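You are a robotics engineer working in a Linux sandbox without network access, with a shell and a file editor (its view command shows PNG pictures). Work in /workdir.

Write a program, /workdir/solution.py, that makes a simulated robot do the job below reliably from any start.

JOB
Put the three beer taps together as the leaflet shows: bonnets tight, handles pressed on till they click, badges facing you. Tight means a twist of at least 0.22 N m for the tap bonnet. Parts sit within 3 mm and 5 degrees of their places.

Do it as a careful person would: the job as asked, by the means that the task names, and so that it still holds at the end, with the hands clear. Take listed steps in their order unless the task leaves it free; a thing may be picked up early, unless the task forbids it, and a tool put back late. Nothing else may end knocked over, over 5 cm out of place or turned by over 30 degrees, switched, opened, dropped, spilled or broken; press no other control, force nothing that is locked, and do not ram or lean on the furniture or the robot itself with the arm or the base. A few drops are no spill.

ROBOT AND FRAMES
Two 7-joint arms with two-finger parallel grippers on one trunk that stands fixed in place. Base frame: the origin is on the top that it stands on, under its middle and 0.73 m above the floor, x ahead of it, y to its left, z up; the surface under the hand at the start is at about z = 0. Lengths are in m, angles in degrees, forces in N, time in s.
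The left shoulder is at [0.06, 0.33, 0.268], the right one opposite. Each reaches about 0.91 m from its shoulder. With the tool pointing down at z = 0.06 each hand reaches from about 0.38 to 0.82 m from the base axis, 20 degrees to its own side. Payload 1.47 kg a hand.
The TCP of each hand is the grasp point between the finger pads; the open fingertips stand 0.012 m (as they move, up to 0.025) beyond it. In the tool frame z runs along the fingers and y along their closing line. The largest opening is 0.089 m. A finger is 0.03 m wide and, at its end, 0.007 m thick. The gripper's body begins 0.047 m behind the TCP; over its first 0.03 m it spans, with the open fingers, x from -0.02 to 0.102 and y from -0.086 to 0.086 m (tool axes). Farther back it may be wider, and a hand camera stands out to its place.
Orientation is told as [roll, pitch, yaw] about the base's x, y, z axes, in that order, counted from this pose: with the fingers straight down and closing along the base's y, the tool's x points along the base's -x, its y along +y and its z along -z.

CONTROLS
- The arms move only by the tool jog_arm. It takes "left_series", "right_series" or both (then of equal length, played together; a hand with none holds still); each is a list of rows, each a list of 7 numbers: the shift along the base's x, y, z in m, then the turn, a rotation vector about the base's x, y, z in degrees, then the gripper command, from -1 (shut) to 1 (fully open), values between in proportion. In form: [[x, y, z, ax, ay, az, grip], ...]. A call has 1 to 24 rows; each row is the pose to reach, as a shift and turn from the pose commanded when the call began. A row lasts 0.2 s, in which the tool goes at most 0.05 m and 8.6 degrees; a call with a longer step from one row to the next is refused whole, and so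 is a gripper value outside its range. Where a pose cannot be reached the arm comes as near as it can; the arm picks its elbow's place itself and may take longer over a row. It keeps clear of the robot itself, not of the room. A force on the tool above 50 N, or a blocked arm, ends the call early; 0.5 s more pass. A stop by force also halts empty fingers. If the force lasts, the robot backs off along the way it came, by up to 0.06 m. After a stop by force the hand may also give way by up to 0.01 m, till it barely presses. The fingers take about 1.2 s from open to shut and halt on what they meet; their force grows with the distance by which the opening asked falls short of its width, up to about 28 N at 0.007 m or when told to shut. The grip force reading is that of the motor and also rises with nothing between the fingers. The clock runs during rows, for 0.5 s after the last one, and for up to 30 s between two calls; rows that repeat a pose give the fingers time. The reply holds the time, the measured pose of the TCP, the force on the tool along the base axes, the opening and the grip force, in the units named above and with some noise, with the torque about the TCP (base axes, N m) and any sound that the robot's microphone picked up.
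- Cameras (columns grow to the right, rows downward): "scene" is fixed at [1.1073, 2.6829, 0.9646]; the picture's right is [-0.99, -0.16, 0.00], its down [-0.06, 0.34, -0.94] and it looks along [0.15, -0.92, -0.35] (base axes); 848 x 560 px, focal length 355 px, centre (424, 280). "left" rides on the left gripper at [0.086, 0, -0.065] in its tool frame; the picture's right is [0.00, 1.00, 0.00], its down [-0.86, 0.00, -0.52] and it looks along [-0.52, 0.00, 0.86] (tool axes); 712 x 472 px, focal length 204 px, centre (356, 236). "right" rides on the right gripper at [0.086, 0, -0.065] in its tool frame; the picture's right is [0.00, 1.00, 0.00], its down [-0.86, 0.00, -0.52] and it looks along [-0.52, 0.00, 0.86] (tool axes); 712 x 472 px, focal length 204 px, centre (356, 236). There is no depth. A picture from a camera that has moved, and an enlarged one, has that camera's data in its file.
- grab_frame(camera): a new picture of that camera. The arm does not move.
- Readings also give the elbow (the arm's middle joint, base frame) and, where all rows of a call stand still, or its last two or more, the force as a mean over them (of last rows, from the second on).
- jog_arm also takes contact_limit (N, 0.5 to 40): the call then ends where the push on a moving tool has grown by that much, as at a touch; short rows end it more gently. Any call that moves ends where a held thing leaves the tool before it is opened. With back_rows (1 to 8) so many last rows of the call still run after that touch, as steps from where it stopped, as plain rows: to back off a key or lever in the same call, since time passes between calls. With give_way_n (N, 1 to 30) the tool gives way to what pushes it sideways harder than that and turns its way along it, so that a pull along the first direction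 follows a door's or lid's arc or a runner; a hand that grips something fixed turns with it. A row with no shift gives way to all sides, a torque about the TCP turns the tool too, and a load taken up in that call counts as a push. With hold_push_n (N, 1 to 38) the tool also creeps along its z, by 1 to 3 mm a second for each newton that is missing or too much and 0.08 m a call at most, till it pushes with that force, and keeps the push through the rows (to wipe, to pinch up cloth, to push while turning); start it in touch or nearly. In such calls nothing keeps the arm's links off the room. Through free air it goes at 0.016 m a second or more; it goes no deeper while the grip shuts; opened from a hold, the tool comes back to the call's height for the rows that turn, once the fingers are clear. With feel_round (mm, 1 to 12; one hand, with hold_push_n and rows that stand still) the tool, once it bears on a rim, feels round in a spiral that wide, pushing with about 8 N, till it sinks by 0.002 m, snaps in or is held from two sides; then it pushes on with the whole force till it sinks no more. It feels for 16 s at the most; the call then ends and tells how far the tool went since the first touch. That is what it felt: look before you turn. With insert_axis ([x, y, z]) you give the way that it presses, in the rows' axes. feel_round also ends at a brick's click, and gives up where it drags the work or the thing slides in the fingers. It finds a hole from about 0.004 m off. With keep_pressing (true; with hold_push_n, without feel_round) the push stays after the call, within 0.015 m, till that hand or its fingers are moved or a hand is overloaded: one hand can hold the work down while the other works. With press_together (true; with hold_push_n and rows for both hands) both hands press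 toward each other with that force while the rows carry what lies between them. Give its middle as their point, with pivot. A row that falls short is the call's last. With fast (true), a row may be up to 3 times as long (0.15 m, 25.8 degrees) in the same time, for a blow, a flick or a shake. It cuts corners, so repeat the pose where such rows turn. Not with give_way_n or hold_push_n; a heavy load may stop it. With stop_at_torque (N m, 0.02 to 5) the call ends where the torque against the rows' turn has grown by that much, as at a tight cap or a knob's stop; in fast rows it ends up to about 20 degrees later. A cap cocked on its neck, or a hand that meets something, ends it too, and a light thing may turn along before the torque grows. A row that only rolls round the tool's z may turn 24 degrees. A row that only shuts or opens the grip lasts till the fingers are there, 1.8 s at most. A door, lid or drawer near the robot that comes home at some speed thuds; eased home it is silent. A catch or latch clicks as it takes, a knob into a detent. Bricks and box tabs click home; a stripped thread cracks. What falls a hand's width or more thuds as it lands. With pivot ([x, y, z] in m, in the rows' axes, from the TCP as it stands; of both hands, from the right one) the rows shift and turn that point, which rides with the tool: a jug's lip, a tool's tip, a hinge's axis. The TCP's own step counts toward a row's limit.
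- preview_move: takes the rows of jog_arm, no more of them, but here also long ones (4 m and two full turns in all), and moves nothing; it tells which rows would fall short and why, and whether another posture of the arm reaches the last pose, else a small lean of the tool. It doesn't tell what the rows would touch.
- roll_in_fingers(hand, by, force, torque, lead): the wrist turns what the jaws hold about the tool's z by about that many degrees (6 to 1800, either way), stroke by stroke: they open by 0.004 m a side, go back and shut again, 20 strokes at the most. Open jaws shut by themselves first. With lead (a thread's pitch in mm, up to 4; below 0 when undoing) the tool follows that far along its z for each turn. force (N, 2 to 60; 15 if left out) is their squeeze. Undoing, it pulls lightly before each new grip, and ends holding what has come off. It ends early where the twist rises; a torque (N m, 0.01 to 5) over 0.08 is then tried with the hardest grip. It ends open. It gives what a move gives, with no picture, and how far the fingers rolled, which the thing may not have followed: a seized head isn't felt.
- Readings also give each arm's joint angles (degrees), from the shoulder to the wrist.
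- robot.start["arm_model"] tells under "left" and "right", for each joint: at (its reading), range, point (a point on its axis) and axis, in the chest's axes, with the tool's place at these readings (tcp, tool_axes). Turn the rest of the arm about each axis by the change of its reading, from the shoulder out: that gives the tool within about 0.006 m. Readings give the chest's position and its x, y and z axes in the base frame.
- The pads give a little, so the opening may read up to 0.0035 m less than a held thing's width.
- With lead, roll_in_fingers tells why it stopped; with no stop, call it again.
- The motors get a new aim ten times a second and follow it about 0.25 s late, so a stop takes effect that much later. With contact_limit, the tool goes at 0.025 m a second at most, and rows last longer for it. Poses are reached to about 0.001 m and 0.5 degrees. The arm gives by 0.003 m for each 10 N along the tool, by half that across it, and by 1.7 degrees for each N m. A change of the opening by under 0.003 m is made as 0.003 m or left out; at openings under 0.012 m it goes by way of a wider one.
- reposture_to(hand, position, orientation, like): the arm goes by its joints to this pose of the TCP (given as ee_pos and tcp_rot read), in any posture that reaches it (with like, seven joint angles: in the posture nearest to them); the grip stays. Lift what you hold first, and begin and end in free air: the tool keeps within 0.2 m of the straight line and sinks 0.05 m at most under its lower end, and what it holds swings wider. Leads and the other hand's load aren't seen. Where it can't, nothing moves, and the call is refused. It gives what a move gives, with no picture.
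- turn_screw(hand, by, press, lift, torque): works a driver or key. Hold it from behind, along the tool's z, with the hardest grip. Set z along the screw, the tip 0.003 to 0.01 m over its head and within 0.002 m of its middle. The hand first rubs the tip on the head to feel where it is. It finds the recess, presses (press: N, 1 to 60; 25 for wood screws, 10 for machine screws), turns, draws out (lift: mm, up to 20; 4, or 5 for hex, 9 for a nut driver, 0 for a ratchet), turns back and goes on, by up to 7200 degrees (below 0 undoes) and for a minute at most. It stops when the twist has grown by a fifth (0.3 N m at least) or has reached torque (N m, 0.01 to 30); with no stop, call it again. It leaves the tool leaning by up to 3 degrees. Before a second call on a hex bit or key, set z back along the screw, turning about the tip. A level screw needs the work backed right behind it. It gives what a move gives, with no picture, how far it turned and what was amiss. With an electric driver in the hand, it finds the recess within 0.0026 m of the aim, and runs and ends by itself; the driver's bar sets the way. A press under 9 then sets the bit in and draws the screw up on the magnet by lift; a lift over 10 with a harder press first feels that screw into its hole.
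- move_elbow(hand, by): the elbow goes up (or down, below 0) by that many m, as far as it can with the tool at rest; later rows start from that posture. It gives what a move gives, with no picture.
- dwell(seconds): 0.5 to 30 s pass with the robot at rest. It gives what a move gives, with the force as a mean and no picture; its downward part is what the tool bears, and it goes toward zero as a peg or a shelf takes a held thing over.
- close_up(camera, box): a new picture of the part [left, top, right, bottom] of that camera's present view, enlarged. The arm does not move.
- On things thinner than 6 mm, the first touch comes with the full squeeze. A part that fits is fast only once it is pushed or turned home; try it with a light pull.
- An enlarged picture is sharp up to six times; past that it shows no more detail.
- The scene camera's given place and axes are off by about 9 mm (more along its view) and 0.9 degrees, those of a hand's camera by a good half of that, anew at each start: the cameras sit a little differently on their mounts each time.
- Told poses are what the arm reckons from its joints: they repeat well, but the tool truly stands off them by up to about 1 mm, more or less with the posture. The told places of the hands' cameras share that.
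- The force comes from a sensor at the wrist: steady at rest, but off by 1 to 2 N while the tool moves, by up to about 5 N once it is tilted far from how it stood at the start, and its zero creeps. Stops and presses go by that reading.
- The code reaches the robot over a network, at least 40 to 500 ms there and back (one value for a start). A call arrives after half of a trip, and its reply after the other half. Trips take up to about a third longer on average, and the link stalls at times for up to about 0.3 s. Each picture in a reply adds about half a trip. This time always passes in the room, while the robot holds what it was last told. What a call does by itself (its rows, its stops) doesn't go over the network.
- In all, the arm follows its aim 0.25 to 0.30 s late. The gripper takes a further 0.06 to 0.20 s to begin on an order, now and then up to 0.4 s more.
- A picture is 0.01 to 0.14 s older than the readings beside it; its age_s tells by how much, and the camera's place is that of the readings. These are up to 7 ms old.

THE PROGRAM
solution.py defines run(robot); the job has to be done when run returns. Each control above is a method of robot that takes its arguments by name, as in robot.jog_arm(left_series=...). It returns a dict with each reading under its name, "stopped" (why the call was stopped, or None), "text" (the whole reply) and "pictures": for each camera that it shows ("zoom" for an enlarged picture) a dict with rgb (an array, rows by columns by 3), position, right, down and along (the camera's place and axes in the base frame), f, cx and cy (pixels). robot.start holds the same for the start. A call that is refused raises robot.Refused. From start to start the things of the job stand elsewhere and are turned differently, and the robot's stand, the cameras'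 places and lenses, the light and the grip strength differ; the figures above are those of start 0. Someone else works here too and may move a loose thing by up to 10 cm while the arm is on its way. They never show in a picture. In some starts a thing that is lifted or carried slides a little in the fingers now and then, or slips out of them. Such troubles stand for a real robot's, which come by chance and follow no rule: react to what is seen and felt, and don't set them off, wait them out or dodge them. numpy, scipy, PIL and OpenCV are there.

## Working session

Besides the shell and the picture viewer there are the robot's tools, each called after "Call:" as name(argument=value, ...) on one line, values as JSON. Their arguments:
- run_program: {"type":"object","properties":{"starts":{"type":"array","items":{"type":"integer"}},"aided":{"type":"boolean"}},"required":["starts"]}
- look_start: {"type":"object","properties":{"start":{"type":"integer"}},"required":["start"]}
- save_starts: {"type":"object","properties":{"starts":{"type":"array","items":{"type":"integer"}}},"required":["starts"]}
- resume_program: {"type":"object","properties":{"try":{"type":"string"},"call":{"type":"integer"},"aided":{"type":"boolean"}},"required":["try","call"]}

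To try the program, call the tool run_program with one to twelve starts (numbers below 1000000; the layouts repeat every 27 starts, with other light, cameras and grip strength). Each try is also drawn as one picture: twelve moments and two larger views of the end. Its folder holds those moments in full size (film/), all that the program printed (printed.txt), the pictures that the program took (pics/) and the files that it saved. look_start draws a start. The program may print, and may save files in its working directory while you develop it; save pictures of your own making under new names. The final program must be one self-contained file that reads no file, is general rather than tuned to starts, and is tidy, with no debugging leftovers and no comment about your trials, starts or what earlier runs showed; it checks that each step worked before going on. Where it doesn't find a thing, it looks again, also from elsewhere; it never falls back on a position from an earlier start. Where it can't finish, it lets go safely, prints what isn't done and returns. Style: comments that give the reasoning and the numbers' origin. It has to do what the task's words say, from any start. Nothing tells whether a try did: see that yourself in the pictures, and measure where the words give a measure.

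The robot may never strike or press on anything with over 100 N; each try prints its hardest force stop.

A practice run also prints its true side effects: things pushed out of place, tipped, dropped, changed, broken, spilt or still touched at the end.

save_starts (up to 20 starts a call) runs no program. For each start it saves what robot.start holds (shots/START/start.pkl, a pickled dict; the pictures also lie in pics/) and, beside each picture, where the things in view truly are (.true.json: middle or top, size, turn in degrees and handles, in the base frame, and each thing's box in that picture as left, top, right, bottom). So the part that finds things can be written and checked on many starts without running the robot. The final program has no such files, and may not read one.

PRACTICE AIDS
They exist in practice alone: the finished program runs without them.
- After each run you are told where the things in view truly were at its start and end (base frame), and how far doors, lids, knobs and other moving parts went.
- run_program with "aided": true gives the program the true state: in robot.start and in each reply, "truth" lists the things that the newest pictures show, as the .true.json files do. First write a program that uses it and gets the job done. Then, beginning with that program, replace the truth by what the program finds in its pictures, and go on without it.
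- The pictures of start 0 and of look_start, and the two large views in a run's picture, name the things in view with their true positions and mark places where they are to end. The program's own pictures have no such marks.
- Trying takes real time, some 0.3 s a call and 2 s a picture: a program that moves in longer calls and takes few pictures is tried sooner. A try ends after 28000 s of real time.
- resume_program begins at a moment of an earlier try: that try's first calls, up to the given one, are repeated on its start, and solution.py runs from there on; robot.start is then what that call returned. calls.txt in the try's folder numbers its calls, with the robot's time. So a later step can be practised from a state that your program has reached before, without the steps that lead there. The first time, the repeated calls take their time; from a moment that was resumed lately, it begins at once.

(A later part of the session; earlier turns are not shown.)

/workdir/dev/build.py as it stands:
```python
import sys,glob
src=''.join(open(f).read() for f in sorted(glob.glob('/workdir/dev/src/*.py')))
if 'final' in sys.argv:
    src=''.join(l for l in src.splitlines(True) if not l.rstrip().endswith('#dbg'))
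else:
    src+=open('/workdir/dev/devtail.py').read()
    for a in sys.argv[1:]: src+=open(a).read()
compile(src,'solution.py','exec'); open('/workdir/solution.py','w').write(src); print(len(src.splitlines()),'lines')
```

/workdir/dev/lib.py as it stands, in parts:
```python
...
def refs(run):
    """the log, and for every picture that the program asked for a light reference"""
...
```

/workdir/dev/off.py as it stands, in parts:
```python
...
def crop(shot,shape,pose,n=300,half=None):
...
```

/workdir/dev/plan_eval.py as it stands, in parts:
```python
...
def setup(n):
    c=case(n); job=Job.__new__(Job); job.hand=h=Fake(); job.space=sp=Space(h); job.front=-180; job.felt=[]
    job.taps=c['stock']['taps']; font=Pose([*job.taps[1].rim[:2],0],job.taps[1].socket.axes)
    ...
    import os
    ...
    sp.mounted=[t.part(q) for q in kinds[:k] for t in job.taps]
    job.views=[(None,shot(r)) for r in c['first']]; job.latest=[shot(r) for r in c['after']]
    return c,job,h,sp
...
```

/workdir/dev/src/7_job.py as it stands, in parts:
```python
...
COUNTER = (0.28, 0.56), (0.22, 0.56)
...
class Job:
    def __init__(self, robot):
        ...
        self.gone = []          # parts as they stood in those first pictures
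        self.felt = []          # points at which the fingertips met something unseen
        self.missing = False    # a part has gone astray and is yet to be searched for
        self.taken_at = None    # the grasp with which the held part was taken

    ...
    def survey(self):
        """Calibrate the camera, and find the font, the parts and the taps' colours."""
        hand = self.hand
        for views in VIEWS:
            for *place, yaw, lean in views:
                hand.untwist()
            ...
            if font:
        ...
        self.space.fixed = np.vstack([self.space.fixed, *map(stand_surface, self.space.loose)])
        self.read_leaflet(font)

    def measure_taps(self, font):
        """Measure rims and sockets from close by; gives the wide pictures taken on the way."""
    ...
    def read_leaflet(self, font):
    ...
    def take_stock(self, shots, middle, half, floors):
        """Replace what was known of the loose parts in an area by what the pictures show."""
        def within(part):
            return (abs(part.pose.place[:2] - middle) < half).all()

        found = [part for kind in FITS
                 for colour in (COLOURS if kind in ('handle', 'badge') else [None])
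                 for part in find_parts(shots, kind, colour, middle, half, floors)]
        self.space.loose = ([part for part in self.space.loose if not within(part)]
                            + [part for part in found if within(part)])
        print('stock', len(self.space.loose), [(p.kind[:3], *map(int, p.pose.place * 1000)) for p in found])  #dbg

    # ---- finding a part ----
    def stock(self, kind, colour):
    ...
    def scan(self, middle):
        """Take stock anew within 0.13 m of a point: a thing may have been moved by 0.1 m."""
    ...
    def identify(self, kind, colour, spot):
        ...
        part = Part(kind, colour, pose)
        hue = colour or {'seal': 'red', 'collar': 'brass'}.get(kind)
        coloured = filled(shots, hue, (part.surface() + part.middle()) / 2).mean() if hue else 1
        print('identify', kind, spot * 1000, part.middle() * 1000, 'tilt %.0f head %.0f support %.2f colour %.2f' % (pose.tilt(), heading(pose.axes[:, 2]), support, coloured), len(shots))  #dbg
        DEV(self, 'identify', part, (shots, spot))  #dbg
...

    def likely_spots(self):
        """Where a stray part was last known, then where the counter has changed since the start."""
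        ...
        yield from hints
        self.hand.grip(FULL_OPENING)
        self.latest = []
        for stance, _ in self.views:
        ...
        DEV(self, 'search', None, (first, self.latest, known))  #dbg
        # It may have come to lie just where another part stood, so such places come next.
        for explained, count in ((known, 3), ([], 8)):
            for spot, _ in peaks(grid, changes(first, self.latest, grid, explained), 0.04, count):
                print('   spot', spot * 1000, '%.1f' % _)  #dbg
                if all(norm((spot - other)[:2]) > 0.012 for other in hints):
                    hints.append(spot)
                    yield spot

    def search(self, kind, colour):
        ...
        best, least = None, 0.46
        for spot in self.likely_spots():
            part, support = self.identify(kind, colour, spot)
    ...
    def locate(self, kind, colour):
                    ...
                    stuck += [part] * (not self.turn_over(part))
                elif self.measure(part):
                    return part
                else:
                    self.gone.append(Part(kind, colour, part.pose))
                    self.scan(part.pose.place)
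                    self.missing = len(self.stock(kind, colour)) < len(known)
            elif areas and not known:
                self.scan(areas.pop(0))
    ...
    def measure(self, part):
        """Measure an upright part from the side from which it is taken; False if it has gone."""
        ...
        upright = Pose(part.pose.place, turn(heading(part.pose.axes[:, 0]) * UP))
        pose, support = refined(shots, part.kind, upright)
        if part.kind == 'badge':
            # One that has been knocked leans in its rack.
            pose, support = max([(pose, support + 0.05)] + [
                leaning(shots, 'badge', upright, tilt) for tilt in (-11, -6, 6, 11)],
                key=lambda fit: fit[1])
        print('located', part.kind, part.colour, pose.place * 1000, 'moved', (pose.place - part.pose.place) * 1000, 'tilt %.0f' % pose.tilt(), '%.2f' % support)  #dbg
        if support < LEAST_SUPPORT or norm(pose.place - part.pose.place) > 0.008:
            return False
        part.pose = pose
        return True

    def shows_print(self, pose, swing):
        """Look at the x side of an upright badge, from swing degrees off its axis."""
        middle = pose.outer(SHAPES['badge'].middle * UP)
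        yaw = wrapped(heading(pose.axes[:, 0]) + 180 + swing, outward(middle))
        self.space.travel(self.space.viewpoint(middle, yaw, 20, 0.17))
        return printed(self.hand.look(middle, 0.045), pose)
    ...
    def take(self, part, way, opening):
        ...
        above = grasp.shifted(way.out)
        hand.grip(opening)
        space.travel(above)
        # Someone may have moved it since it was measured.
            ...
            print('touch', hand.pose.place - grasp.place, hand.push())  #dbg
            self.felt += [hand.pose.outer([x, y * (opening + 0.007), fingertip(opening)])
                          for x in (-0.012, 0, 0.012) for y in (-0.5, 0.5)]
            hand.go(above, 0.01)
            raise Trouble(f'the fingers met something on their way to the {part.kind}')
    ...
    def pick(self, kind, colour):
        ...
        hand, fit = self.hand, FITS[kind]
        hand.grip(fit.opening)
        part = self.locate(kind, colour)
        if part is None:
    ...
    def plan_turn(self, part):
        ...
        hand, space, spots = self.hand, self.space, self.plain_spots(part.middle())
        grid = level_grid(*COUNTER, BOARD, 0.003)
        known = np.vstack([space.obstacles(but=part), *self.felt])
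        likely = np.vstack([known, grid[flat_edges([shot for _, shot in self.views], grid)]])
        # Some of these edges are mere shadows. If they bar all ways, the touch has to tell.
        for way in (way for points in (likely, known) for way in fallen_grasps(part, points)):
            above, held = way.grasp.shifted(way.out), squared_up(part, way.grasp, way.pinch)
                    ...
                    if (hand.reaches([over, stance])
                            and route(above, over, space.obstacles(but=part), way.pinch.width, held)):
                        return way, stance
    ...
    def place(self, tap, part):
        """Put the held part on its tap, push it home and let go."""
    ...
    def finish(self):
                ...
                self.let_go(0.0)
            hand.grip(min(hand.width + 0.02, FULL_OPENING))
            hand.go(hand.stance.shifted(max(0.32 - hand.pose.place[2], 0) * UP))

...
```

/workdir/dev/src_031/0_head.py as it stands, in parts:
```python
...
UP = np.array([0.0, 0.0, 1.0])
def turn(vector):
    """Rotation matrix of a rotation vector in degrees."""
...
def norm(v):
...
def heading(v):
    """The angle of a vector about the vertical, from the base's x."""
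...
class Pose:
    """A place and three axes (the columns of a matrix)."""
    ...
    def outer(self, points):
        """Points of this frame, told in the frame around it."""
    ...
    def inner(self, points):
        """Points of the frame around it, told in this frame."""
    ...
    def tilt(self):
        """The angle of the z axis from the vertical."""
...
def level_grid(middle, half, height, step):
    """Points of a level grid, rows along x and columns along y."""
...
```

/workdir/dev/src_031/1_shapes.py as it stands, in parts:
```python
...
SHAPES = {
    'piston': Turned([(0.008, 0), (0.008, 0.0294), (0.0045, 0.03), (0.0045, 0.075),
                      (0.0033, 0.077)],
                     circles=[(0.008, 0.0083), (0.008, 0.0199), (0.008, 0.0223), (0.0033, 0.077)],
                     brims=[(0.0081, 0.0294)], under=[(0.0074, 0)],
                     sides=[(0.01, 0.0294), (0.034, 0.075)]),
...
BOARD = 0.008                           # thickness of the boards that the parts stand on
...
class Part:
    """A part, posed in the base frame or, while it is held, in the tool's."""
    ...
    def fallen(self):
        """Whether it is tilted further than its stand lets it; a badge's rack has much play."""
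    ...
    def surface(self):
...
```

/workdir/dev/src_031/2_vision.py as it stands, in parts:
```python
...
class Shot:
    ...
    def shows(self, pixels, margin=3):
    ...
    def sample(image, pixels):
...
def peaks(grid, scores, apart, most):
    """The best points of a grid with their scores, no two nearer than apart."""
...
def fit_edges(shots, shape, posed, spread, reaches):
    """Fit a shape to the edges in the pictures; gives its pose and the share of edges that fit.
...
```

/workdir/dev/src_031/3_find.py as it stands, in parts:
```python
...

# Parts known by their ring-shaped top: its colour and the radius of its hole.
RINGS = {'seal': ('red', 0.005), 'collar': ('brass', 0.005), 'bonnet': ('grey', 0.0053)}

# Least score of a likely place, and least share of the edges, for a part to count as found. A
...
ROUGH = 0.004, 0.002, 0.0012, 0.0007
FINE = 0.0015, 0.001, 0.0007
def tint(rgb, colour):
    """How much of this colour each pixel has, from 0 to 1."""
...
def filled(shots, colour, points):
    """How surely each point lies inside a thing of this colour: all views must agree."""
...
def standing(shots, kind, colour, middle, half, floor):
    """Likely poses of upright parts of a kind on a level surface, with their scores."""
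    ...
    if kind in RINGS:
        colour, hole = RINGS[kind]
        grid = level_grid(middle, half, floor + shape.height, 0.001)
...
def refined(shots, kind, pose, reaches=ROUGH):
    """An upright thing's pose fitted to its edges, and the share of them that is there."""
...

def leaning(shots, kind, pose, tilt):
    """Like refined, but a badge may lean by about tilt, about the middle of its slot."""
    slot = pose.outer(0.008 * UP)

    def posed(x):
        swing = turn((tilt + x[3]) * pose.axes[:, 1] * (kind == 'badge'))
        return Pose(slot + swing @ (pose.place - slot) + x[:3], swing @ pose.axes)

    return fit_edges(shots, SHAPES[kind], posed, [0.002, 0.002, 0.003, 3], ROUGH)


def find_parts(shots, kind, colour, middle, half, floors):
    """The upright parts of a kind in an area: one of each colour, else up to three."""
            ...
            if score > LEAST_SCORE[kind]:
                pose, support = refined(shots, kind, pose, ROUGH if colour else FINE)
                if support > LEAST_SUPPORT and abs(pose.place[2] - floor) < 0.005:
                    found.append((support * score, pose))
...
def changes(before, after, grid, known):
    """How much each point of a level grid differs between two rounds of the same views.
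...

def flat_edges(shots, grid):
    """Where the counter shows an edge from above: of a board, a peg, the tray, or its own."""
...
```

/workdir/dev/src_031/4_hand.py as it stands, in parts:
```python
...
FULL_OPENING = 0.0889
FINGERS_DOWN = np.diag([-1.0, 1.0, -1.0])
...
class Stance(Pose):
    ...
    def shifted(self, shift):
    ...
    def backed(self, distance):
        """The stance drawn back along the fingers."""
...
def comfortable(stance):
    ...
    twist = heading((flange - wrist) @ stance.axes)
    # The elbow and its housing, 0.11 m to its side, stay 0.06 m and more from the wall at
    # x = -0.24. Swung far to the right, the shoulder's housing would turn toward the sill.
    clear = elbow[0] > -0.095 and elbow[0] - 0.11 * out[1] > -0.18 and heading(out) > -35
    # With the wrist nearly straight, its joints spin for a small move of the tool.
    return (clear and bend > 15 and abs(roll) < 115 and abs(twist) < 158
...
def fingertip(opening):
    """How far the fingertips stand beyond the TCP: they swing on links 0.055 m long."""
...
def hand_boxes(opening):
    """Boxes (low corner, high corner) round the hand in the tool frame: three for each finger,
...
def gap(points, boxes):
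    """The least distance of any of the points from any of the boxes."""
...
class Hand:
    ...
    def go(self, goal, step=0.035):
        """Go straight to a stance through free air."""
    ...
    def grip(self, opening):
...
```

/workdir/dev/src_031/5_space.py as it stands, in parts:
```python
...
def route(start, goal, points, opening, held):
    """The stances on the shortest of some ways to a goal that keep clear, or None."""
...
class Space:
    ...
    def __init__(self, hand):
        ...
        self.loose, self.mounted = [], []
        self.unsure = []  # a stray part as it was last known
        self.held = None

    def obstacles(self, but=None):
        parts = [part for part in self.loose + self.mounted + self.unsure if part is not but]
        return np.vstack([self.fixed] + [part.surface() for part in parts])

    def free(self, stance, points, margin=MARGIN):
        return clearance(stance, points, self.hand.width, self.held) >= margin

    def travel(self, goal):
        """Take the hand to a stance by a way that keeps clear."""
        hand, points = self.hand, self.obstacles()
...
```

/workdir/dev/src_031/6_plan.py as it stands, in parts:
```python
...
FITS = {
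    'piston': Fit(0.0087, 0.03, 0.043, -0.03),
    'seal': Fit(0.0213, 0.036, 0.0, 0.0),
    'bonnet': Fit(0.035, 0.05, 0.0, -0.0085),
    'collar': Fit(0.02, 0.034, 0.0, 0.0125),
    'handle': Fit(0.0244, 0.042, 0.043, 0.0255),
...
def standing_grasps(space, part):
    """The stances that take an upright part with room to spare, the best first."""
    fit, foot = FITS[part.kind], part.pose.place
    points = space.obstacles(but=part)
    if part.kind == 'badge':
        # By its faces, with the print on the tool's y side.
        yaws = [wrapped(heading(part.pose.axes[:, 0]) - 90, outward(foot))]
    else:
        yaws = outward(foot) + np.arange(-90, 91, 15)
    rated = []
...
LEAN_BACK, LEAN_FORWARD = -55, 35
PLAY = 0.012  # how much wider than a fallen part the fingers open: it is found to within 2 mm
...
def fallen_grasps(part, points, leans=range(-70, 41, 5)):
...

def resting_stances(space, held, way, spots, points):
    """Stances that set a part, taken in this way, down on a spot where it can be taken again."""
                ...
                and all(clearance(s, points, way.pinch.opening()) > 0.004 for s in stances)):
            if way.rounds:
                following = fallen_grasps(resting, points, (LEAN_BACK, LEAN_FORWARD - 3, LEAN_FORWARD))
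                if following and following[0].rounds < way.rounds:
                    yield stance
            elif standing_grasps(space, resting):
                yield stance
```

```bash
cd /workdir; cat > /tmp/ed.py <<'E'
def sub(f,a,b,n=1):
    p='/workdir/dev/src/'+f; s=open(p).read()
    assert s.count(a)==n,(f,a[:60],s.count(a))
    open(p,'w').write(s.replace(a,b))
E
cat > /tmp/p1.py <<'E'
exec(open('/tmp/ed.py').read())
# ---- elbow
sub('4_hand.py','''    # The elbow and its housing, 0.11 m to its side, stay 0.06 m and more from the wall at
    # x = -0.24. Swung far to the right, the shoulder's housing would turn toward the sill.
    clear = elbow[0] > -0.095 and elbow[0] - 0.11 * out[1] > -0.18 and heading(out) > -35
''','''    # The elbow and its housing, 0.11 m to its side, stay 0.075 m and more from the wall at
    # x = -0.24. That leaves room for the play of joint 3, which swings the elbow the further the
    # more the upper arm leans back. Swung far to the right, the shoulder's housing would turn
    # toward the sill.
    clear = (elbow[0] > -0.095 and elbow[0] - 0.11 * out[1] > -0.165
             and (elbow[0] > -0.03 or elbow[2] > 0.485) and heading(out) > -35)
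''')
# ---- space
sub('5_space.py','''        self.unsure = []  # a stray part as it was last known
        self.held = None

    def obstacles(self, but=None):
        parts = [part for part in self.loose + self.mounted + self.unsure if part is not but]
        return np.vstack([self.fixed] + [part.surface() for part in parts])
''','''        self.unsure = []                # a stray part as it was last known
        self.felt = []                  # points at which the fingertips met something unseen
        self.edges = np.zeros((0, 3))   # points on what may be the edges of boards
        self.held = None

    def obstacles(self, but=None):
        parts = [part for part in self.loose + self.mounted + self.unsure if part is not but]
        return np.vstack([self.fixed] + self.felt + [part.surface() for part in parts])
''')
sub('5_space.py','''    def travel(self, goal):
''','''    def set_opening(self, opening):
        """Open or close the empty fingers, further back if they would sweep over something."""
        hand, points = self.hand, self.obstacles()
        for _ in range(4):
            swept = np.vstack([hand_boxes(width) for width in np.linspace(hand.width, opening, 5)])
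            if gap(hand.stance.inner(points), swept) > 0.004:
                break
            hand.go(hand.stance.backed(0.02))
        hand.grip(opening)

    def travel(self, goal):
''')
# ---- standing grasps
sub('6_plan.py','''    points = space.obstacles(but=part)
    if part.kind == 'badge':
''','''    points = space.obstacles(but=part)
    if foot[2] < BOARD / 2:
        # On the bare counter the fingertips go lower than the boards are thick.
        points = np.vstack([points, space.edges])
    if part.kind == 'badge':
''')
sub('6_plan.py','''            if way.rounds:
                following = fallen_grasps(resting, points, (LEAN_BACK, LEAN_FORWARD - 3, LEAN_FORWARD))
                if following and following[0].rounds < way.rounds:
                    yield stance
            elif standing_grasps(space, resting):
                yield stance
''','''            if (all(gets_on(resting, swing, way.rounds, points) for swing in (-12, 12))
                    if way.rounds else standing_grasps(space, resting)):
                yield stance
''')
sub('6_plan.py','''def resting_stances(''','''def gets_on(part, swing, rounds, points):
    """Whether a part that is let go, and swings by so much as it settles, can be got further up."""
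    axes, middle = turn(swing * UP), part.middle()
    pose = Pose(middle + axes @ (part.pose.place - middle), axes @ part.pose.axes)
    ways = fallen_grasps(Part(part.kind, part.colour, pose), points, (LEAN_BACK, LEAN_FORWARD))
    return any(way.rounds < rounds for way in ways)


def resting_stances(''')
# ---- finding
sub('3_find.py','''def leaning(shots, kind, pose, tilt):
    """Like refined, but a badge may lean by about tilt, about the middle of its slot."""
    slot = pose.outer(0.008 * UP)

    def posed(x):
        swing = turn((tilt + x[3]) * pose.axes[:, 1] * (kind == 'badge'))
        return Pose(slot + swing @ (pose.place - slot) + x[:3], swing @ pose.axes)

    return fit_edges(shots, SHAPES[kind], posed, [0.002, 0.002, 0.003, 3], ROUGH)
''','''def leaning(shots, kind, pose, tilt, height=0.008):
    """Like refined, but a badge may lean by about tilt, about the middle of its slot or about its
    point at another height."""
    pivot = pose.outer(height * UP)

    def posed(x):
        swing = turn((tilt + x[3]) * pose.axes[:, 1] * (kind == 'badge'))
        return Pose(pivot + swing @ (pose.place - pivot) + x[:3], swing @ pose.axes)

    return fit_edges(shots, SHAPES[kind], posed, [0.002, 0.002, 0.003, 3], ROUGH)


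def in_stand(shots, kind, pose, reaches, height=0.008):
    """Like refined; but a badge that has been knocked leans in its rack, by up to 12 degrees."""
    fit = refined(shots, kind, pose, reaches)
    if kind == 'badge':
        other = max((leaning(shots, kind, pose, tilt, height) for tilt in (-11, -6, 6, 11)),
                    key=lambda fit: fit[1])
        # With one more number to fit, a lean always does a little better.
        if other[1] > fit[1] + 0.05:
            return other
    return fit
''')
sub('3_find.py','''                pose, support = refined(shots, kind, pose, ROUGH if colour else FINE)
''','''                # It is the disc that was seen of a badge, not its foot.
                pose, support = in_stand(shots, kind, pose, ROUGH if colour else FINE,
                                         SHAPES['badge'].middle)
''')
sub('3_find.py','''def flat_edges(''','''def stray_scores(before, after, grid, known, colour):
    """How likely a part of this colour has come to lie at each point of a level grid."""
    def tinted(shots):
        pixels = [shot.pixels(grid - 0.006 * UP) for shot in shots]
        cuts = np.ma.array([np.ma.array(tint(shot.sample(shot.rgb, at), colour), mask=~shot.shows(at))
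                            for shot, at in zip(shots, pixels)])
        return cv2.GaussianBlur(np.ma.median(cuts, axis=0).filled(0).astype(np.float32), (0, 0), 2.5)

    # It may lie just where another part stood, and steel shows its colour badly; so neither a
    # change that is explained nor one without the colour is ruled out.
    change = changes(before, after, grid, known) + 0.4 * changes(before, after, grid, [])
    return change * (0.2 + np.maximum(tinted(after) - tinted(before), 0))


def flat_edges(''')
# ---- job
J='7_job.py'
sub(J,"        self.felt = []          # points at which the fingertips met something unseen\n","")
sub(J,'''        self.read_leaflet(font)

    def measure_taps''','''        grid = level_grid(*COUNTER, BOARD, 0.003)
        self.space.edges = grid[flat_edges(self.latest, grid)]
        self.read_leaflet(font)

    def measure_taps''')
sub(J,'''        """Replace what was known of the loose parts in an area by what the pictures show."""
        def within(part):
            return (abs(part.pose.place[:2] - middle) < half).all()

        found = [part for kind in FITS
                 for colour in (COLOURS if kind in ('handle', 'badge') else [None])
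                 for part in find_parts(shots, kind, colour, middle, half, floors)]
        self.space.loose = ([part for part in self.space.loose if not within(part)]
                            + [part for part in found if within(part)])
        print('stock', len(self.space.loose), [(p.kind[:3], *map(int, p.pose.place * 1000)) for p in found])  #dbg
''','''        """Replace what was known of the upright parts in an area by what the pictures show."""
        def within(parts):
            return [part for part in parts
                    if not part.fallen() and (abs(part.pose.place[:2] - middle) < half).all()]

        for kind in FITS:
            for colour in COLOURS if kind in ('handle', 'badge') else [None]:
                old = within(self.stock(kind, colour))
                new = within(find_parts(shots, kind, colour, middle, half, floors))
                # While one is unaccounted for, those that were not seen again are kept clear of.
                stale = [part for part in old if len(new) >= len(old)
                         or any(norm(part.middle() - other.middle()) < 0.012 for other in new)]
                self.space.loose = [part for part in self.space.loose if part not in stale] + new
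        print('stock', len(self.space.loose), [(p.kind[:3], *map(int, p.pose.place * 1000), int(p.pose.tilt())) for p in within(self.space.loose)])  #dbg
''')
sub(J,'''        hue = colour or {'seal': 'red', 'collar': 'brass'}.get(kind)
        coloured = filled(shots, hue, (part.surface() + part.middle()) / 2).mean() if hue else 1
''','''        # Steel mirrors what is round it, so its colour tells nothing.
        hue, inside = colour or MATERIALS[kind], (part.surface() + part.middle()) / 2
        coloured = 1.0 if hue == 'grey' else filled(shots, hue, inside).mean()
''')
sub('3_find.py','''# Parts known by their ring-shaped top: its colour and the radius of its hole.
RINGS = {'seal': ('red', 0.005), 'collar': ('brass', 0.005), 'bonnet': ('grey', 0.0053)}
''','''# The colours of the parts that are alike for all taps.
MATERIALS = {'piston': 'grey', 'seal': 'red', 'bonnet': 'grey', 'collar': 'brass'}

# Parts known by their ring-shaped top, with the radius of its hole.
RINGS = {'seal': 0.005, 'collar': 0.005, 'bonnet': 0.0053}
''')
sub('3_find.py',"colour, hole = RINGS[kind]","colour, hole = MATERIALS[kind], RINGS[kind]")
sub(J,"def likely_spots(self):","def likely_spots(self, colour):")
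sub(J,"        self.hand.grip(FULL_OPENING)\n        self.latest = []","        self.space.set_opening(FULL_OPENING)\n        self.latest = []")
sub(J,'''        # It may have come to lie just where another part stood, so such places come next.
        for explained, count in ((known, 3), ([], 8)):
            for spot, _ in peaks(grid, changes(first, self.latest, grid, explained), 0.04, count):
                print('   spot', spot * 1000, '%.1f' % _)  #dbg
                if all(norm((spot - other)[:2]) > 0.012 for other in hints):
                    hints.append(spot)
                    yield spot
''','''        for spot, _ in peaks(grid, stray_scores(first, self.latest, grid, known, colour), 0.04, 7):
            print('   spot', spot * 1000, '%.1f' % _)  #dbg
            if all(norm((spot - hint)[:2]) > 0.012 for hint in hints):
                yield spot
''')
sub(J,"for spot in self.likely_spots():","for spot in self.likely_spots(colour or MATERIALS[kind]):")
sub(J,'''                elif self.measure(part):
                    return part
                else:
                    self.gone.append(Part(kind, colour, part.pose))
                    self.scan(part.pose.place)
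                    self.missing = len(self.stock(kind, colour)) < len(known)
''','''                elif not self.measure(part):
                    self.space.loose.remove(part)
                    self.space.unsure = [part]
                    self.gone.append(part)
                    self.scan(part.pose.place)
                    self.missing = len(self.stock(kind, colour)) < len(known)
                    self.space.unsure *= self.missing
                elif not part.fallen():
                    return part
''')
sub(J,'''        pose, support = refined(shots, part.kind, upright)
        if part.kind == 'badge':
            # One that has been knocked leans in its rack.
            pose, support = max([(pose, support + 0.05)] + [
                leaning(shots, 'badge', upright, tilt) for tilt in (-11, -6, 6, 11)],
                key=lambda fit: fit[1])
''','''        pose, support = in_stand(shots, part.kind, upright, ROUGH)
''')
sub(J,'''            return False
        part.pose = pose
        return True
''','''            return False
        part.pose = pose
        if part.kind == 'bonnet':
            # From further off, one that is upside down looks much the same.
            flipped = refined(shots, 'bonnet', pose @ Pose(part.shape.height * UP, FINGERS_DOWN))
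            print('   flipped %.2f' % flipped[1])  #dbg
            part.pose = flipped[0] if flipped[1] > support else pose
        return True
''')
sub(J,"        hand.grip(opening)\n        space.travel(above)","        space.set_opening(opening)\n        space.travel(above)")
sub(J,'''            self.felt += [hand.pose.outer([x, y * (opening + 0.007), fingertip(opening)])
                          for x in (-0.012, 0, 0.012) for y in (-0.5, 0.5)]
''','''            space.felt += [hand.pose.outer([x, y * (opening + 0.007), fingertip(opening)])
                           for x in (-0.012, 0, 0.012) for y in (-0.5, 0.5)]
''')
sub(J,"        hand.grip(fit.opening)\n        part = self.locate","        self.space.set_opening(fit.opening)\n        part = self.locate")
sub(J,'''        grid = level_grid(*COUNTER, BOARD, 0.003)
        known = np.vstack([space.obstacles(but=part), *self.felt])
        likely = np.vstack([known, grid[flat_edges([shot for _, shot in self.views], grid)]])
''','''        known = space.obstacles(but=part)
        likely = np.vstack([known, space.edges])
''')
sub(J,"route(above, over, space.obstacles(but=part), way.pinch.width, held)","route(above, over, known, way.pinch.width, held)")
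sub(J,"        hand = self.hand\n        hand.grip(opening)\n        top =","        hand = self.hand\n        self.space.set_opening(opening)\n        top =")
sub(J,"        self.felt = []\n        fast","        # What was left astray at the tap before stays in the way, and may do for this one.\n        space.loose += space.unsure\n        self.missing, space.unsure, space.felt = False, [], []\n        fast")
sub(J,'''            hand.grip(min(hand.width + 0.02, FULL_OPENING))
            hand.go(hand.stance.shifted(max(0.32''','''            hand.go(hand.stance.shifted(max(0.32''')
E
python3 /tmp/p1.py; sed -i "s/job.felt=\[\]/pass/; s/job.views=\[(None,shot(r)) for r in c\['first'\]\];/job.views=[(None,shot(r)) for r in c['first']]; g=level_grid(*COUNTER,BOARD,.003); sp.edges=g[flat_edges([s for _,s in job.views],g)];/" dev/plan_eval.py; grep -n "def finish" -A14 dev/src/7_job.py; (python3 dev/dry.py 0 2 3 5 > /tmp/d0.txt 2>&1 &  python3 dev/dry.py 7 9 13 19 > /tmp/d1.txt 2>&1; wait); grep -o "'!!![^,]*" /tmp/d0.txt /tmp/d1.txt; cut -c1-420 /tmp/d0.txt /tmp/d1.txt
```

```text
668:    def finish(self):
669-        """Leave the hand empty and well above the work."""
670-        hand = self.hand
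671-        with contextlib.suppress(Trouble, Blocked):
672-            self.put_back()
673-        with contextlib.suppress(Trouble, Blocked):
674-            if self.space.held:
675-                # There is no way back, so it is let go on whatever is right under it.
676-                self.let_go(0.0)
677-            hand.go(hand.stance.shifted(max(0.32 - hand.pose.place[2], 0) * UP))
678-
679-
680-def run(robot):
681-    job = Job(robot)
682-    try:
[True, True, True, True, True, True, True, True, True, True, True, True]
0 ['pis -173/15/15 c17 n10', 'pis -189/20/20 c15 n10', 'pis -210/20/20 c33 n11', 'sea -183/0/5 c14 n11', 'sea -196/0/10 c14 n11', 'sea -211/5/10 c14 n12', 'bon -244/0/0 c14 n10', 'bon -212/0/0 c15 n10', 'col -142/0/0 c14 n11', 'col -159/0/0 c14 n11', 'col -101/0/0 c14 n13', 'han -121/0/0 c19 n12', 'han -123/0/0 c37 n10', 'bad -96/0/20 c47 n15', 'bad -96/0/20 c46 n17', 'bad -96/0/20 c48 n16'] 15.0
2 ['pis -162/0/5 c17 n11', 'pis -158/10/15 c21 n10', 'pis -188/20/20 c33 n11', 'sea -173/0/0 c14 n11', 'sea -183/0/5 c14 n11', 'sea -196/0/10 c14 n12', 'bon -145/0/0 c15 n11', 'bon -201/0/0 c15 n10', 'col -127/0/0 c14 n11', 'col -145/0/0 c12 n11', 'col -148/0/0 c14 n11', 'han -122/0/0 c14 n12', 'han -125/0/0 c37 n10', 'bad -92/0/20 c47 n15', 'bad -92/0/20 c47 n16', 'bad -92/0/20 c48 n15'] 15.3
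3 ['pis -220/10/10 c28 n11', 'pis -209/20/20 c24 n11', 'pis -189/30/30 c32 n11', 'sea -207/0/5 c14 n10', 'sea -195/5/10 c14 n10', 'sea -180/10/15 c14 n12', 'bon -199/0/0 c14 n10', 'bon -188/0/0 c15 n11', 'col -125/0/0 c14 n11', 'col -158/0/0 c14 n11', 'col -146/0/0 c14 n11', 'han -121/0/0 c15 n12', 'han -123/0/0 c37 n10', 'bad -100/0/20 c46 n16', 'bad -100/0/20 c47 n16', 'bad -100/0/20 c48 n16'] 15.3
5 ['pis -160/5/10 c19 n11', 'pis -170/20/20 c20 n11', 'pis -188/30/30 c32 n11', 'sea -174/0/5 c14 n11', 'sea -185/5/10 c14 n10', 'sea -200/10/15 c14 n11', 'bon -153/0/0 c15 n12', 'bon -149/0/5 c15 n10', 'bon -207/0/5 c15 n12', 'col -128/0/0 c14 n11', 'col -146/0/0 c14 n11', 'han -124/0/0 c12 n12', 'han -126/0/0 c37 n10', 'bad -90/0/20 c28 n17', 'bad -90/0/20 c23 n18', 'bad -90/0/20 c22 n17'] 15.5
[True, True, True, True, True, True, True, True, True, True, True, True]
7 ['pis -168/15/15 c15 n10', 'pis -187/20/20 c14 n10', 'pis -208/20/20 c33 n11', 'sea -176/0/5 c14 n11', 'sea -190/0/10 c14 n10', 'sea -205/0/10 c14 n12', 'bon -135/0/0 c13 n12', 'bon -234/0/0 c15 n10', 'bon -192/0/0 c15 n10', 'col -151/0/0 c14 n11', 'col -153/0/0 c14 n10', 'han -129/-5/-5 c12 n12', 'han -131/0/0 c37 n10', 'bad -88/0/20 c33 n17', 'bad -88/0/20 c33 n17', 'bad -88/0/20 c36 n16'] 14.6
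9 ['pis -162/5/10 c22 n11', 'pis -172/15/20 c19 n10', 'pis -187/25/25 c32 n11', 'sea -175/0/0 c14 n11', 'sea -185/0/10 c14 n10', 'sea -199/10/15 c14 n12', 'bon -148/0/0 c15 n12', 'bon -206/0/5 c15 n11', 'col -157/0/0 c14 n11', 'col -173/0/0 c13 n11', 'col -113/0/0 c14 n11', 'han -122/0/0 c27 n12', 'han -122/0/0 c37 n10', 'bad -90/0/20 c47 n16', 'bad -90/0/20 c47 n17', 'bad -90/0/20 c48 n16'] 15.5
13 ['pis -213/15/15 c19 n10', 'pis -175/15/20 c14 n11', 'pis -195/20/20 c33 n10', 'sea -208/0/5 c14 n10', 'sea -180/0/5 c14 n12', 'sea -194/0/5 c14 n12', 'bon -221/0/0 c12 n10', 'bon -227/0/0 c14 n10', 'bon -194/0/0 c15 n10', 'col -128/0/0 c14 n11', 'col -146/0/0 c14 n11', 'han -108/0/0 c19 n12', 'han -126/0/0 c37 n11', 'bad -111/0/20 c46 n16', 'bad -111/0/20 c42 n17', 'bad -111/0/20 c14 n18'] 15.3
19 ['pis -166/10/15 c14 n10', 'pis -183/20/20 c14 n10', 'pis -202/20/20 c33 n11', 'sea -174/0/5 c14 n11', 'sea -187/0/5 c14 n10', 'sea -201/0/10 c14 n12', 'bon -235/0/0 c15 n10', 'bon -202/0/0 c15 n10', 'col -145/0/0 c14 n11', 'col -162/0/0 c14 n11', 'col -164/0/0 c14 n11', 'han -124/0/0 c19 n12', 'han -126/0/0 c37 n10', 'bad -83/0/20 c40 n17', 'bad -83/0/20 c48 n16', 'bad -83/0/20 c48 n15'] 15.8
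```

```bash
cd /workdir; cat > /tmp/p2.py <<'E'
exec(open('/tmp/ed.py').read())
sub('7_job.py','''            hand.go(hand.stance.shifted(max(0.32''','''            hand.grip(min(max(hand.opening, hand.width + PLAY), FULL_OPENING))
            hand.go(hand.stance.shifted(max(0.32''')
E
python3 /tmp/p2.py; F='^   (fallen|print|spot)|^held|^down|^seated|^check|^tap|^mount|truth-minus|^twist|ELBOW|^     at|^set down'; grep -v -E "$F" runs/031_start61/printed.txt | cut -c1-170 | awk '/^identify/{n++; if ($0 ~ /support 0.[0-4]/) next} {print}' | grep -n -B14 -A22 "no longer\|4.94"
```

```text
108-located collar None [307.8  840.42  -0.85] moved [ 0.37  0.27 -0.43] tilt 0 0.92
109-last look collar [ 0.  -0.2  0. ] 0.93
110-touch [ 0. -0.  0.] [0.3 0.7 0.8]
111-collar of the right tap: the fingers met something on their way to the collar
112-     truth brass collar [0.307, 0.84, 0.006] tilt 0 yaw 56.0
113-===== collar right 1488.5
114-located collar None [307.77 840.54  -0.28] moved [-0.02  0.12  0.58] tilt 0 0.90
115-last look collar [0.03 0.06 0.  ] 0.96
116-touch [0. 0. 0.] [0.  0.2 1. ]
117-collar of the right tap: the fingers met something on their way to the collar
118-     truth brass collar [0.307, 0.84, 0.006] tilt 0 yaw 56.0
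119-===== collar right 1509.3
120-located collar None [307.59 840.6   -0.02] moved [-0.19  0.06  0.26] tilt 0 0.92
121-last look collar [0. 0. 0.] 0.00
122:collar of the right tap: the collar is no longer where it was
123-===== collar right 1524.4
124-located collar None [307.61 840.25  -0.3 ] moved [ 0.02 -0.36 -0.28] tilt 0 0.83
125-last look collar [-0.01  0.28  0.  ] 0.92
126-touch [-0. -0.  0.] [0.2 0.1 1. ]
127-collar of the right tap: the fingers met something on their way to the collar
128-     truth brass collar [0.307, 0.84, 0.006] tilt 0 yaw 56.0
129-===== collar right 1546.1
130-located collar None [307.72 840.28  -1.07] moved [ 0.12  0.04 -0.78] tilt 0 0.89
131-last look collar [-0.25 -0.36  0.  ] 0.93
132-touch [0. 0. 0.] [ 0.  -0.1  1. ]
133-collar of the right tap: the fingers met something on their way to the collar
134-     truth brass collar [0.307, 0.84, 0.006] tilt 0 yaw 56.0
135-===== collar right 1565.4
136-located collar None [307.63 840.46  -1.1 ] moved [-0.09  0.18 -0.03] tilt 0 0.92
137-last look collar [ 0.02 -0.5   0.  ] 0.93
138-collar of the right tap: the arm fell short of its goal
139-     truth brass collar [0.307, 0.84, 0.006] tilt 0 yaw 56.0
140-===== collar right 1587.0
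141-located collar None [307.61 840.25  -1.2 ] moved [-0.01 -0.22 -0.1 ] tilt 0 0.92
142-last look collar [-0.09 -0.29  0.  ] 0.95
143-touch [0. 0. 0.] [0.3 0.3 0.6]
144-collar of the right tap: the fingers met something on their way to the collar
145-     truth brass collar [0.307, 0.84, 0.006] tilt 0 yaw 56.0
146-===== collar right 1608.9
147-located collar None [307.61 840.54  -0.25] moved [-0.    0.3   0.95] tilt 0 0.88
148-last look collar [0.03 0.01 0.  ] 0.92
149-grip collar yaw -101 lean -10 0.02 0.02 27.9 [ 0.8 -2.9 12.9] [-59.1, 29.8, -4.8, 114.7, -1.3, 25.7, 17.3]
150-===== handle left 1655.5
151:located handle teal [347.76 918.09  12.99] moved [3.39 0.37 4.94] tilt 0 0.02
152-stock 6 [('han', 340, 926, 7), ('han', 337, 980, 7), ('han', 343, 870, 7)]
153-located handle teal [340.53 925.84   7.06] moved [-0.16 -0.19 -0.48] tilt 0 0.83
154-last look handle [-0.04 -0.25  0.  ] 0.97
155-grip handle yaw -130 lean 0 0.0239 0.0244 27.3 [ 0.  -2.   0.1] [-67.9, 46.8, 4.6, 74.1, -3.8, 59.3, -13.0]
156-===== handle middle 1721.5
157-located handle orange [337.28 980.54   6.2 ] moved [-0.19 -0.39 -1.2 ] tilt 0 0.74
158-last look handle [ 0.04 -0.29  0.  ] 0.97
159-grip handle yaw -128 lean -5 0.0239 0.0244 28.0 [ 0.3 -1.5  1.9] [-70.5, 54.6, 5.7, 61.6, -4.0, 58.9, -13.6]
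160-   HEARD ['heard: thud']
161-RELEASE at [303.15 808.13 120.73] share 0.40
162-handle of the middle tap: released for practice
163-     truth teal tap handle [0.261, 0.55, 0.172] tilt 0 yaw 43.0
164-     truth orange tap handle [0.328, 0.785, 0.011] tilt 87 yaw -17.0
165-===== handle middle 1756.1
166-identify handle [326. 766.  14.] [328.35 785.07  10.79] tilt 87 head -100 support 0.85 colour 0.94 4
167-     truth [0.328, 0.785, 0.011] tilt 87 yaw -17.0
168:turn over handle tilt 87 yaw -100 lean -10 -> -13 1 0.01770567327409433 [-1.34 -7.7  44.32] to [436.24 799.78  32.19] -172.53292335973964
169-last look handle [0.07 0.3  0.  ] 0.91
170:grip handle yaw -100 lean -10 0.0192 0.01770567327409433 27.2 [ 0.7 -1.7 -0.3] [-62.1, 27.0, 2.3, 119.7, -11.1, 24.3, 29.8]
171-identify handle [418.21 798.2   11.89] [418.37 797.35  11.16] tilt 87 head -173 support 0.93 colour 0.97 4
172-     truth [0.418, 0.797, 0.011] tilt 87 yaw -91.0
173:turn over handle tilt 87 yaw 17 lean 35 -> -52 0 0.01770567327409433 [ 0.  0. 45.] to [431.14 778.77  27.21] -52.532923359739655
174-last look handle [0.27 0.18 0.  ] 0.93
175:grip handle yaw 17 lean 35 0.0185 0.01770567327409433 27.5 [ 0.2 -1.7 -0.4] [-47.4, 32.3, -5.7, 113.7, 80.5, 21.9, 72.0]
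176-identify handle [417.87 796.51  41.27] [417.53 796.08  41.07] tilt 0 head -142 support 0.84 colour 0.86 4
177-     truth [0.418, 0.796, 0.041] tilt 0 yaw 139.0
178-located handle orange [417.87 796.01  -0.56] moved [ 0.29 -0.1  -0.63] tilt 0 0.84
179-last look handle [-0.1   0.01  0.  ] 0.95
180-grip handle yaw -143 lean 0 0.0239 0.0244 27.8 [ 0.5 -1.3 -0.1] [-49.3, 33.1, -3.8, 98.7, 3.0, 48.2, -17.0]
181-===== handle right 2039.9
182-located handle purple [343.62 870.58   7.5 ] moved [-0.16 -0.31 -0.46] tilt 0 0.95
183-last look handle [0.07 0.13 0.  ] 0.99
184-grip handle yaw -133 lean 0 0.0239 0.0244 27.9 [ 0.3 -1.2  0.1] [-57.0, 36.7, -6.6, 91.4, 4.9, 52.2, -18.1]
185-===== badge left 2086.1
186-located badge teal [366.43 715.89   7.49] moved [ 1.28 -0.02 -0.2 ] tilt 0 0.66
187-last look badge [-0.04 -0.15  0.  ] 0.68
188-grip badge yaw -88 lean 0 0.0081 0.008 28.3 [ 0.3 -0.9  0.1] [-40.8, 15.4, -11.1, 121.9, 4.5, 43.2, 36.9]
189-   HEARD ['heard: thud']
190-RELEASE at [287.33 598.82 205.54] share 0.45
191-badge of the left tap: released for practice
192-     truth teal badge [0.338, 0.685, 0.016] tilt 94 yaw 14.0
193-     truth orange badge [0.371, 0.536, 0.048] tilt 0 yaw 92.0
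194-     truth purple badge [0.368, 0.626, 0.048] tilt 0 yaw 92.0
195-===== badge left 2130.7
196-identify badge [330. 688.  14.] [340.8  702.29  17.48] tilt 104 head -125 support 0.52 colour 0.43 4
197-     truth [0.338, 0.685, 0.016] tilt 94 yaw 14.0
```

```bash
cd /workdir; cat > /tmp/t1.py <<'E'
exec(open('/workdir/dev/replay.py').read())
# leaning badges in the scans of 031_start60
L,S=refs('031_start60'); calls=np.cumsum([e[0]!='dev' for e in L])
Z=[(calls[r['i']],r) for r in S if 1040<calls[r['i']]<1075]
for n,r in Z: print(n,r['file'].split('/')[-1],r['pos'])
E
python3 /tmp/t1.py; grep -n "===== badge" -A4 runs/031_start60/printed.txt | head -20 | cut -c1-200
```

```text
1043 1104_zoom.png [0.4195, 0.4483, 0.1262]
1063 1125_zoom.png [0.2448, 0.71, 0.2827]
1066 1128_zoom.png [0.2452, 0.6398, 0.2831]
1072 1134_left.png [0.33, 0.7202, 0.3302]
297:===== badge left 1625.8
298-   spot [422. 536.  14.] 96.0
299-   fallen [('1.30', '0.26', 2, -16), ('1.25', '0.25', 3, -42), ('1.04', '0.21', 2, -60), ('1.03', '0.21', 0, -153)]
300-   fallen [('1.30', '0.26', 2, -16), ('1.25', '0.25', 3, -42), ('1.04', '0.21', 2, -60), ('1.03', '0.21', 0, -153)]
301-identify badge [422. 536.  14.] [411.75 550.25  48.51] tilt 2 head -17 support 0.26 colour 0.00 4
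--
345:===== badge middle 2183.9
346-located badge orange [413.58 550.1    7.77] moved [ 0.12 -0.49 -0.88] tilt 0 0.29
347-stock 4 [('sea', 341, 482, 2), ('bon', 327, 429, 8)]
348-   spot [420. 528.  14.] 106.5
349-   fallen [('1.40', '0.28', 2, -26), ('1.32', '0.27', 2, -8), ('1.05', '0.22', 1, -38), ('0.96', '0.20', 4, 145)]
```

```bash
cd /workdir; cat > /tmp/t1.py <<'E'
exec(open('/workdir/dev/replay.py').read())
L,S=refs('031_start60')
k=[i for i,e in enumerate(L) if e[0]=='dev' and e[1]['what']=='mount' and e[1]['kind']=='badge'][1]
Z=[r for r in S if r['i']>k][:5]
for r in Z: print(r['file'].split('/')[-1],r['pos'])
tr=[t for t in L[Z[3]['i']][2]['truth']['things'] if 'badge' in t['name']] if isinstance(L[Z[3]['i']][2]['truth'],dict) else [t for t in L[Z[3]['i']][2]['truth'] if 'badge' in t['name']]
for t in tr: print(t)
sh=[shot(r) for r in Z]
for col in COLOURS:
    for pose,score in standing(sh[2:],'badge',col,np.array([.4135,.55]),(.13,.13),BOARD):
        print(col,pose.place,heading(pose.axes[:,0]),score,[(p.place*1000,round(p.tilt()),round(heading(p.axes[:,0])),round(s,2)) for p,s in [refined(sh[2:],'badge',pose),in_stand(sh[2:],'badge',pose,ROUGH,.049)]])
pose=standing(sh[2:],'badge','orange',np.array([.4135,.55]),(.13,.13),BOARD)[0][0]
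p,s=in_stand(sh[2:],'badge',pose,ROUGH,.049)
up=Pose(p.place,turn(heading(p.axes[:,0])*UP))
q,s=in_stand(sh[:2],'badge',up,ROUGH); print(q.place,q.tilt(),s)
cv2.imwrite('/tmp/v.png',np.hstack([crop(x,SHAPES['badge'],p) for x in sh])[...,::-1])
E
python3 /tmp/t1.py
```

```text
1314_zoom.png [0.3468, 0.5256, 0.1578]
1317_zoom.png [0.4165, 0.5383, 0.1578]
1319_zoom.png [0.3611, 0.5838, 0.2045]
1321_zoom.png [0.4269, 0.5591, 0.2036]
1323_zoom.png [0.4197, 0.4889, 0.2037]
{'name': 'teal badge', 'centre': [0.376, 0.727, 0.047], 'size': [0.06, 0.008, 0.079], 'yaw': 101.0, 'tilt': 8, 'foot_top_z': [0.008, 0.087]}
{'name': 'orange badge', 'centre': [0.409, 0.55, 0.047], 'size': [0.06, 0.008, 0.079], 'yaw': 101.0, 'tilt': 8, 'foot_top_z': [0.008, 0.087]}
{'name': 'purple badge', 'centre': [0.384, 0.637, 0.047], 'size': [0.06, 0.008, 0.079], 'yaw': 101.0, 'tilt': 8, 'foot_top_z': [0.008, 0.087]}
teal [0.396 0.678 0.008] 2.0 0.034949954599142075 [(array([396.639, 677.281,   9.227]), 0, 1, 0.16), (array([386.618, 676.078,   7.653]), 9, 2, 0.21)]
teal [0.398 0.614 0.008] -6.000000000000001 7.401487216851996e-18 [(array([397.355, 615.075,   5.751]), 0, -8, 0.14), (array([397.355, 615.075,   5.751]), 0, -8, 0.14)]
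orange [0.412 0.55  0.008] 9.999999999999998 0.6466865539550781 [(array([413.479, 550.444,   8.823]), 0, 11, 0.38), (array([402.902, 548.654,   9.694]), 8, 10, 0.66)]
orange [0.376 0.432 0.008] 2.0 0.1805138736963272 [(array([372.889, 430.607,   5.05 ]), 0, 6, 0.14), (array([372.889, 430.607,   5.05 ]), 0, 6, 0.14)]
purple [0.378 0.634 0.008] 9.999999999999998 0.6245912313461304 [(array([377.109, 635.591,   6.377]), 0, 9, 0.27), (array([389.215, 637.435,   9.641]), 14, 10, 0.38)]
purple [0.374 0.532 0.008] 2.0 1.0038266867249518e-16 [(array([372.945, 534.478,   8.568]), 0, 4, 0.05), (array([372.945, 534.478,   8.568]), 0, 4, 0.05)]
[0.403 0.548 0.009] 7.949105399417232 0.47161572052401746
```

View /tmp/v.png

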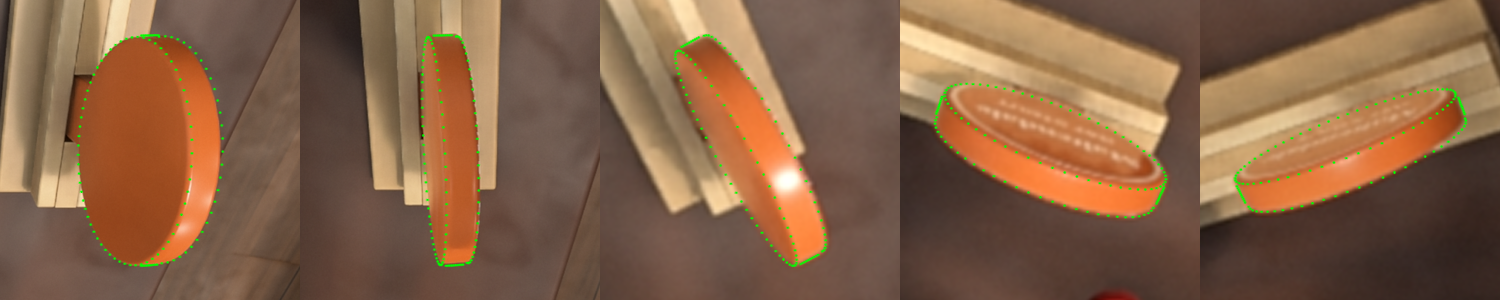

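```bash
cd /workdir; python3 dev/build.py; rm -rf dev/src_032; cp -r dev/src dev/src_032; (python3 dev/plan_eval.py 0 > /tmp/pe0.txt 2>&1 &) ; (python3 dev/plan_eval.py 1 > /tmp/pe1.txt 2>&1 &)
```

```text
2341 lines
```

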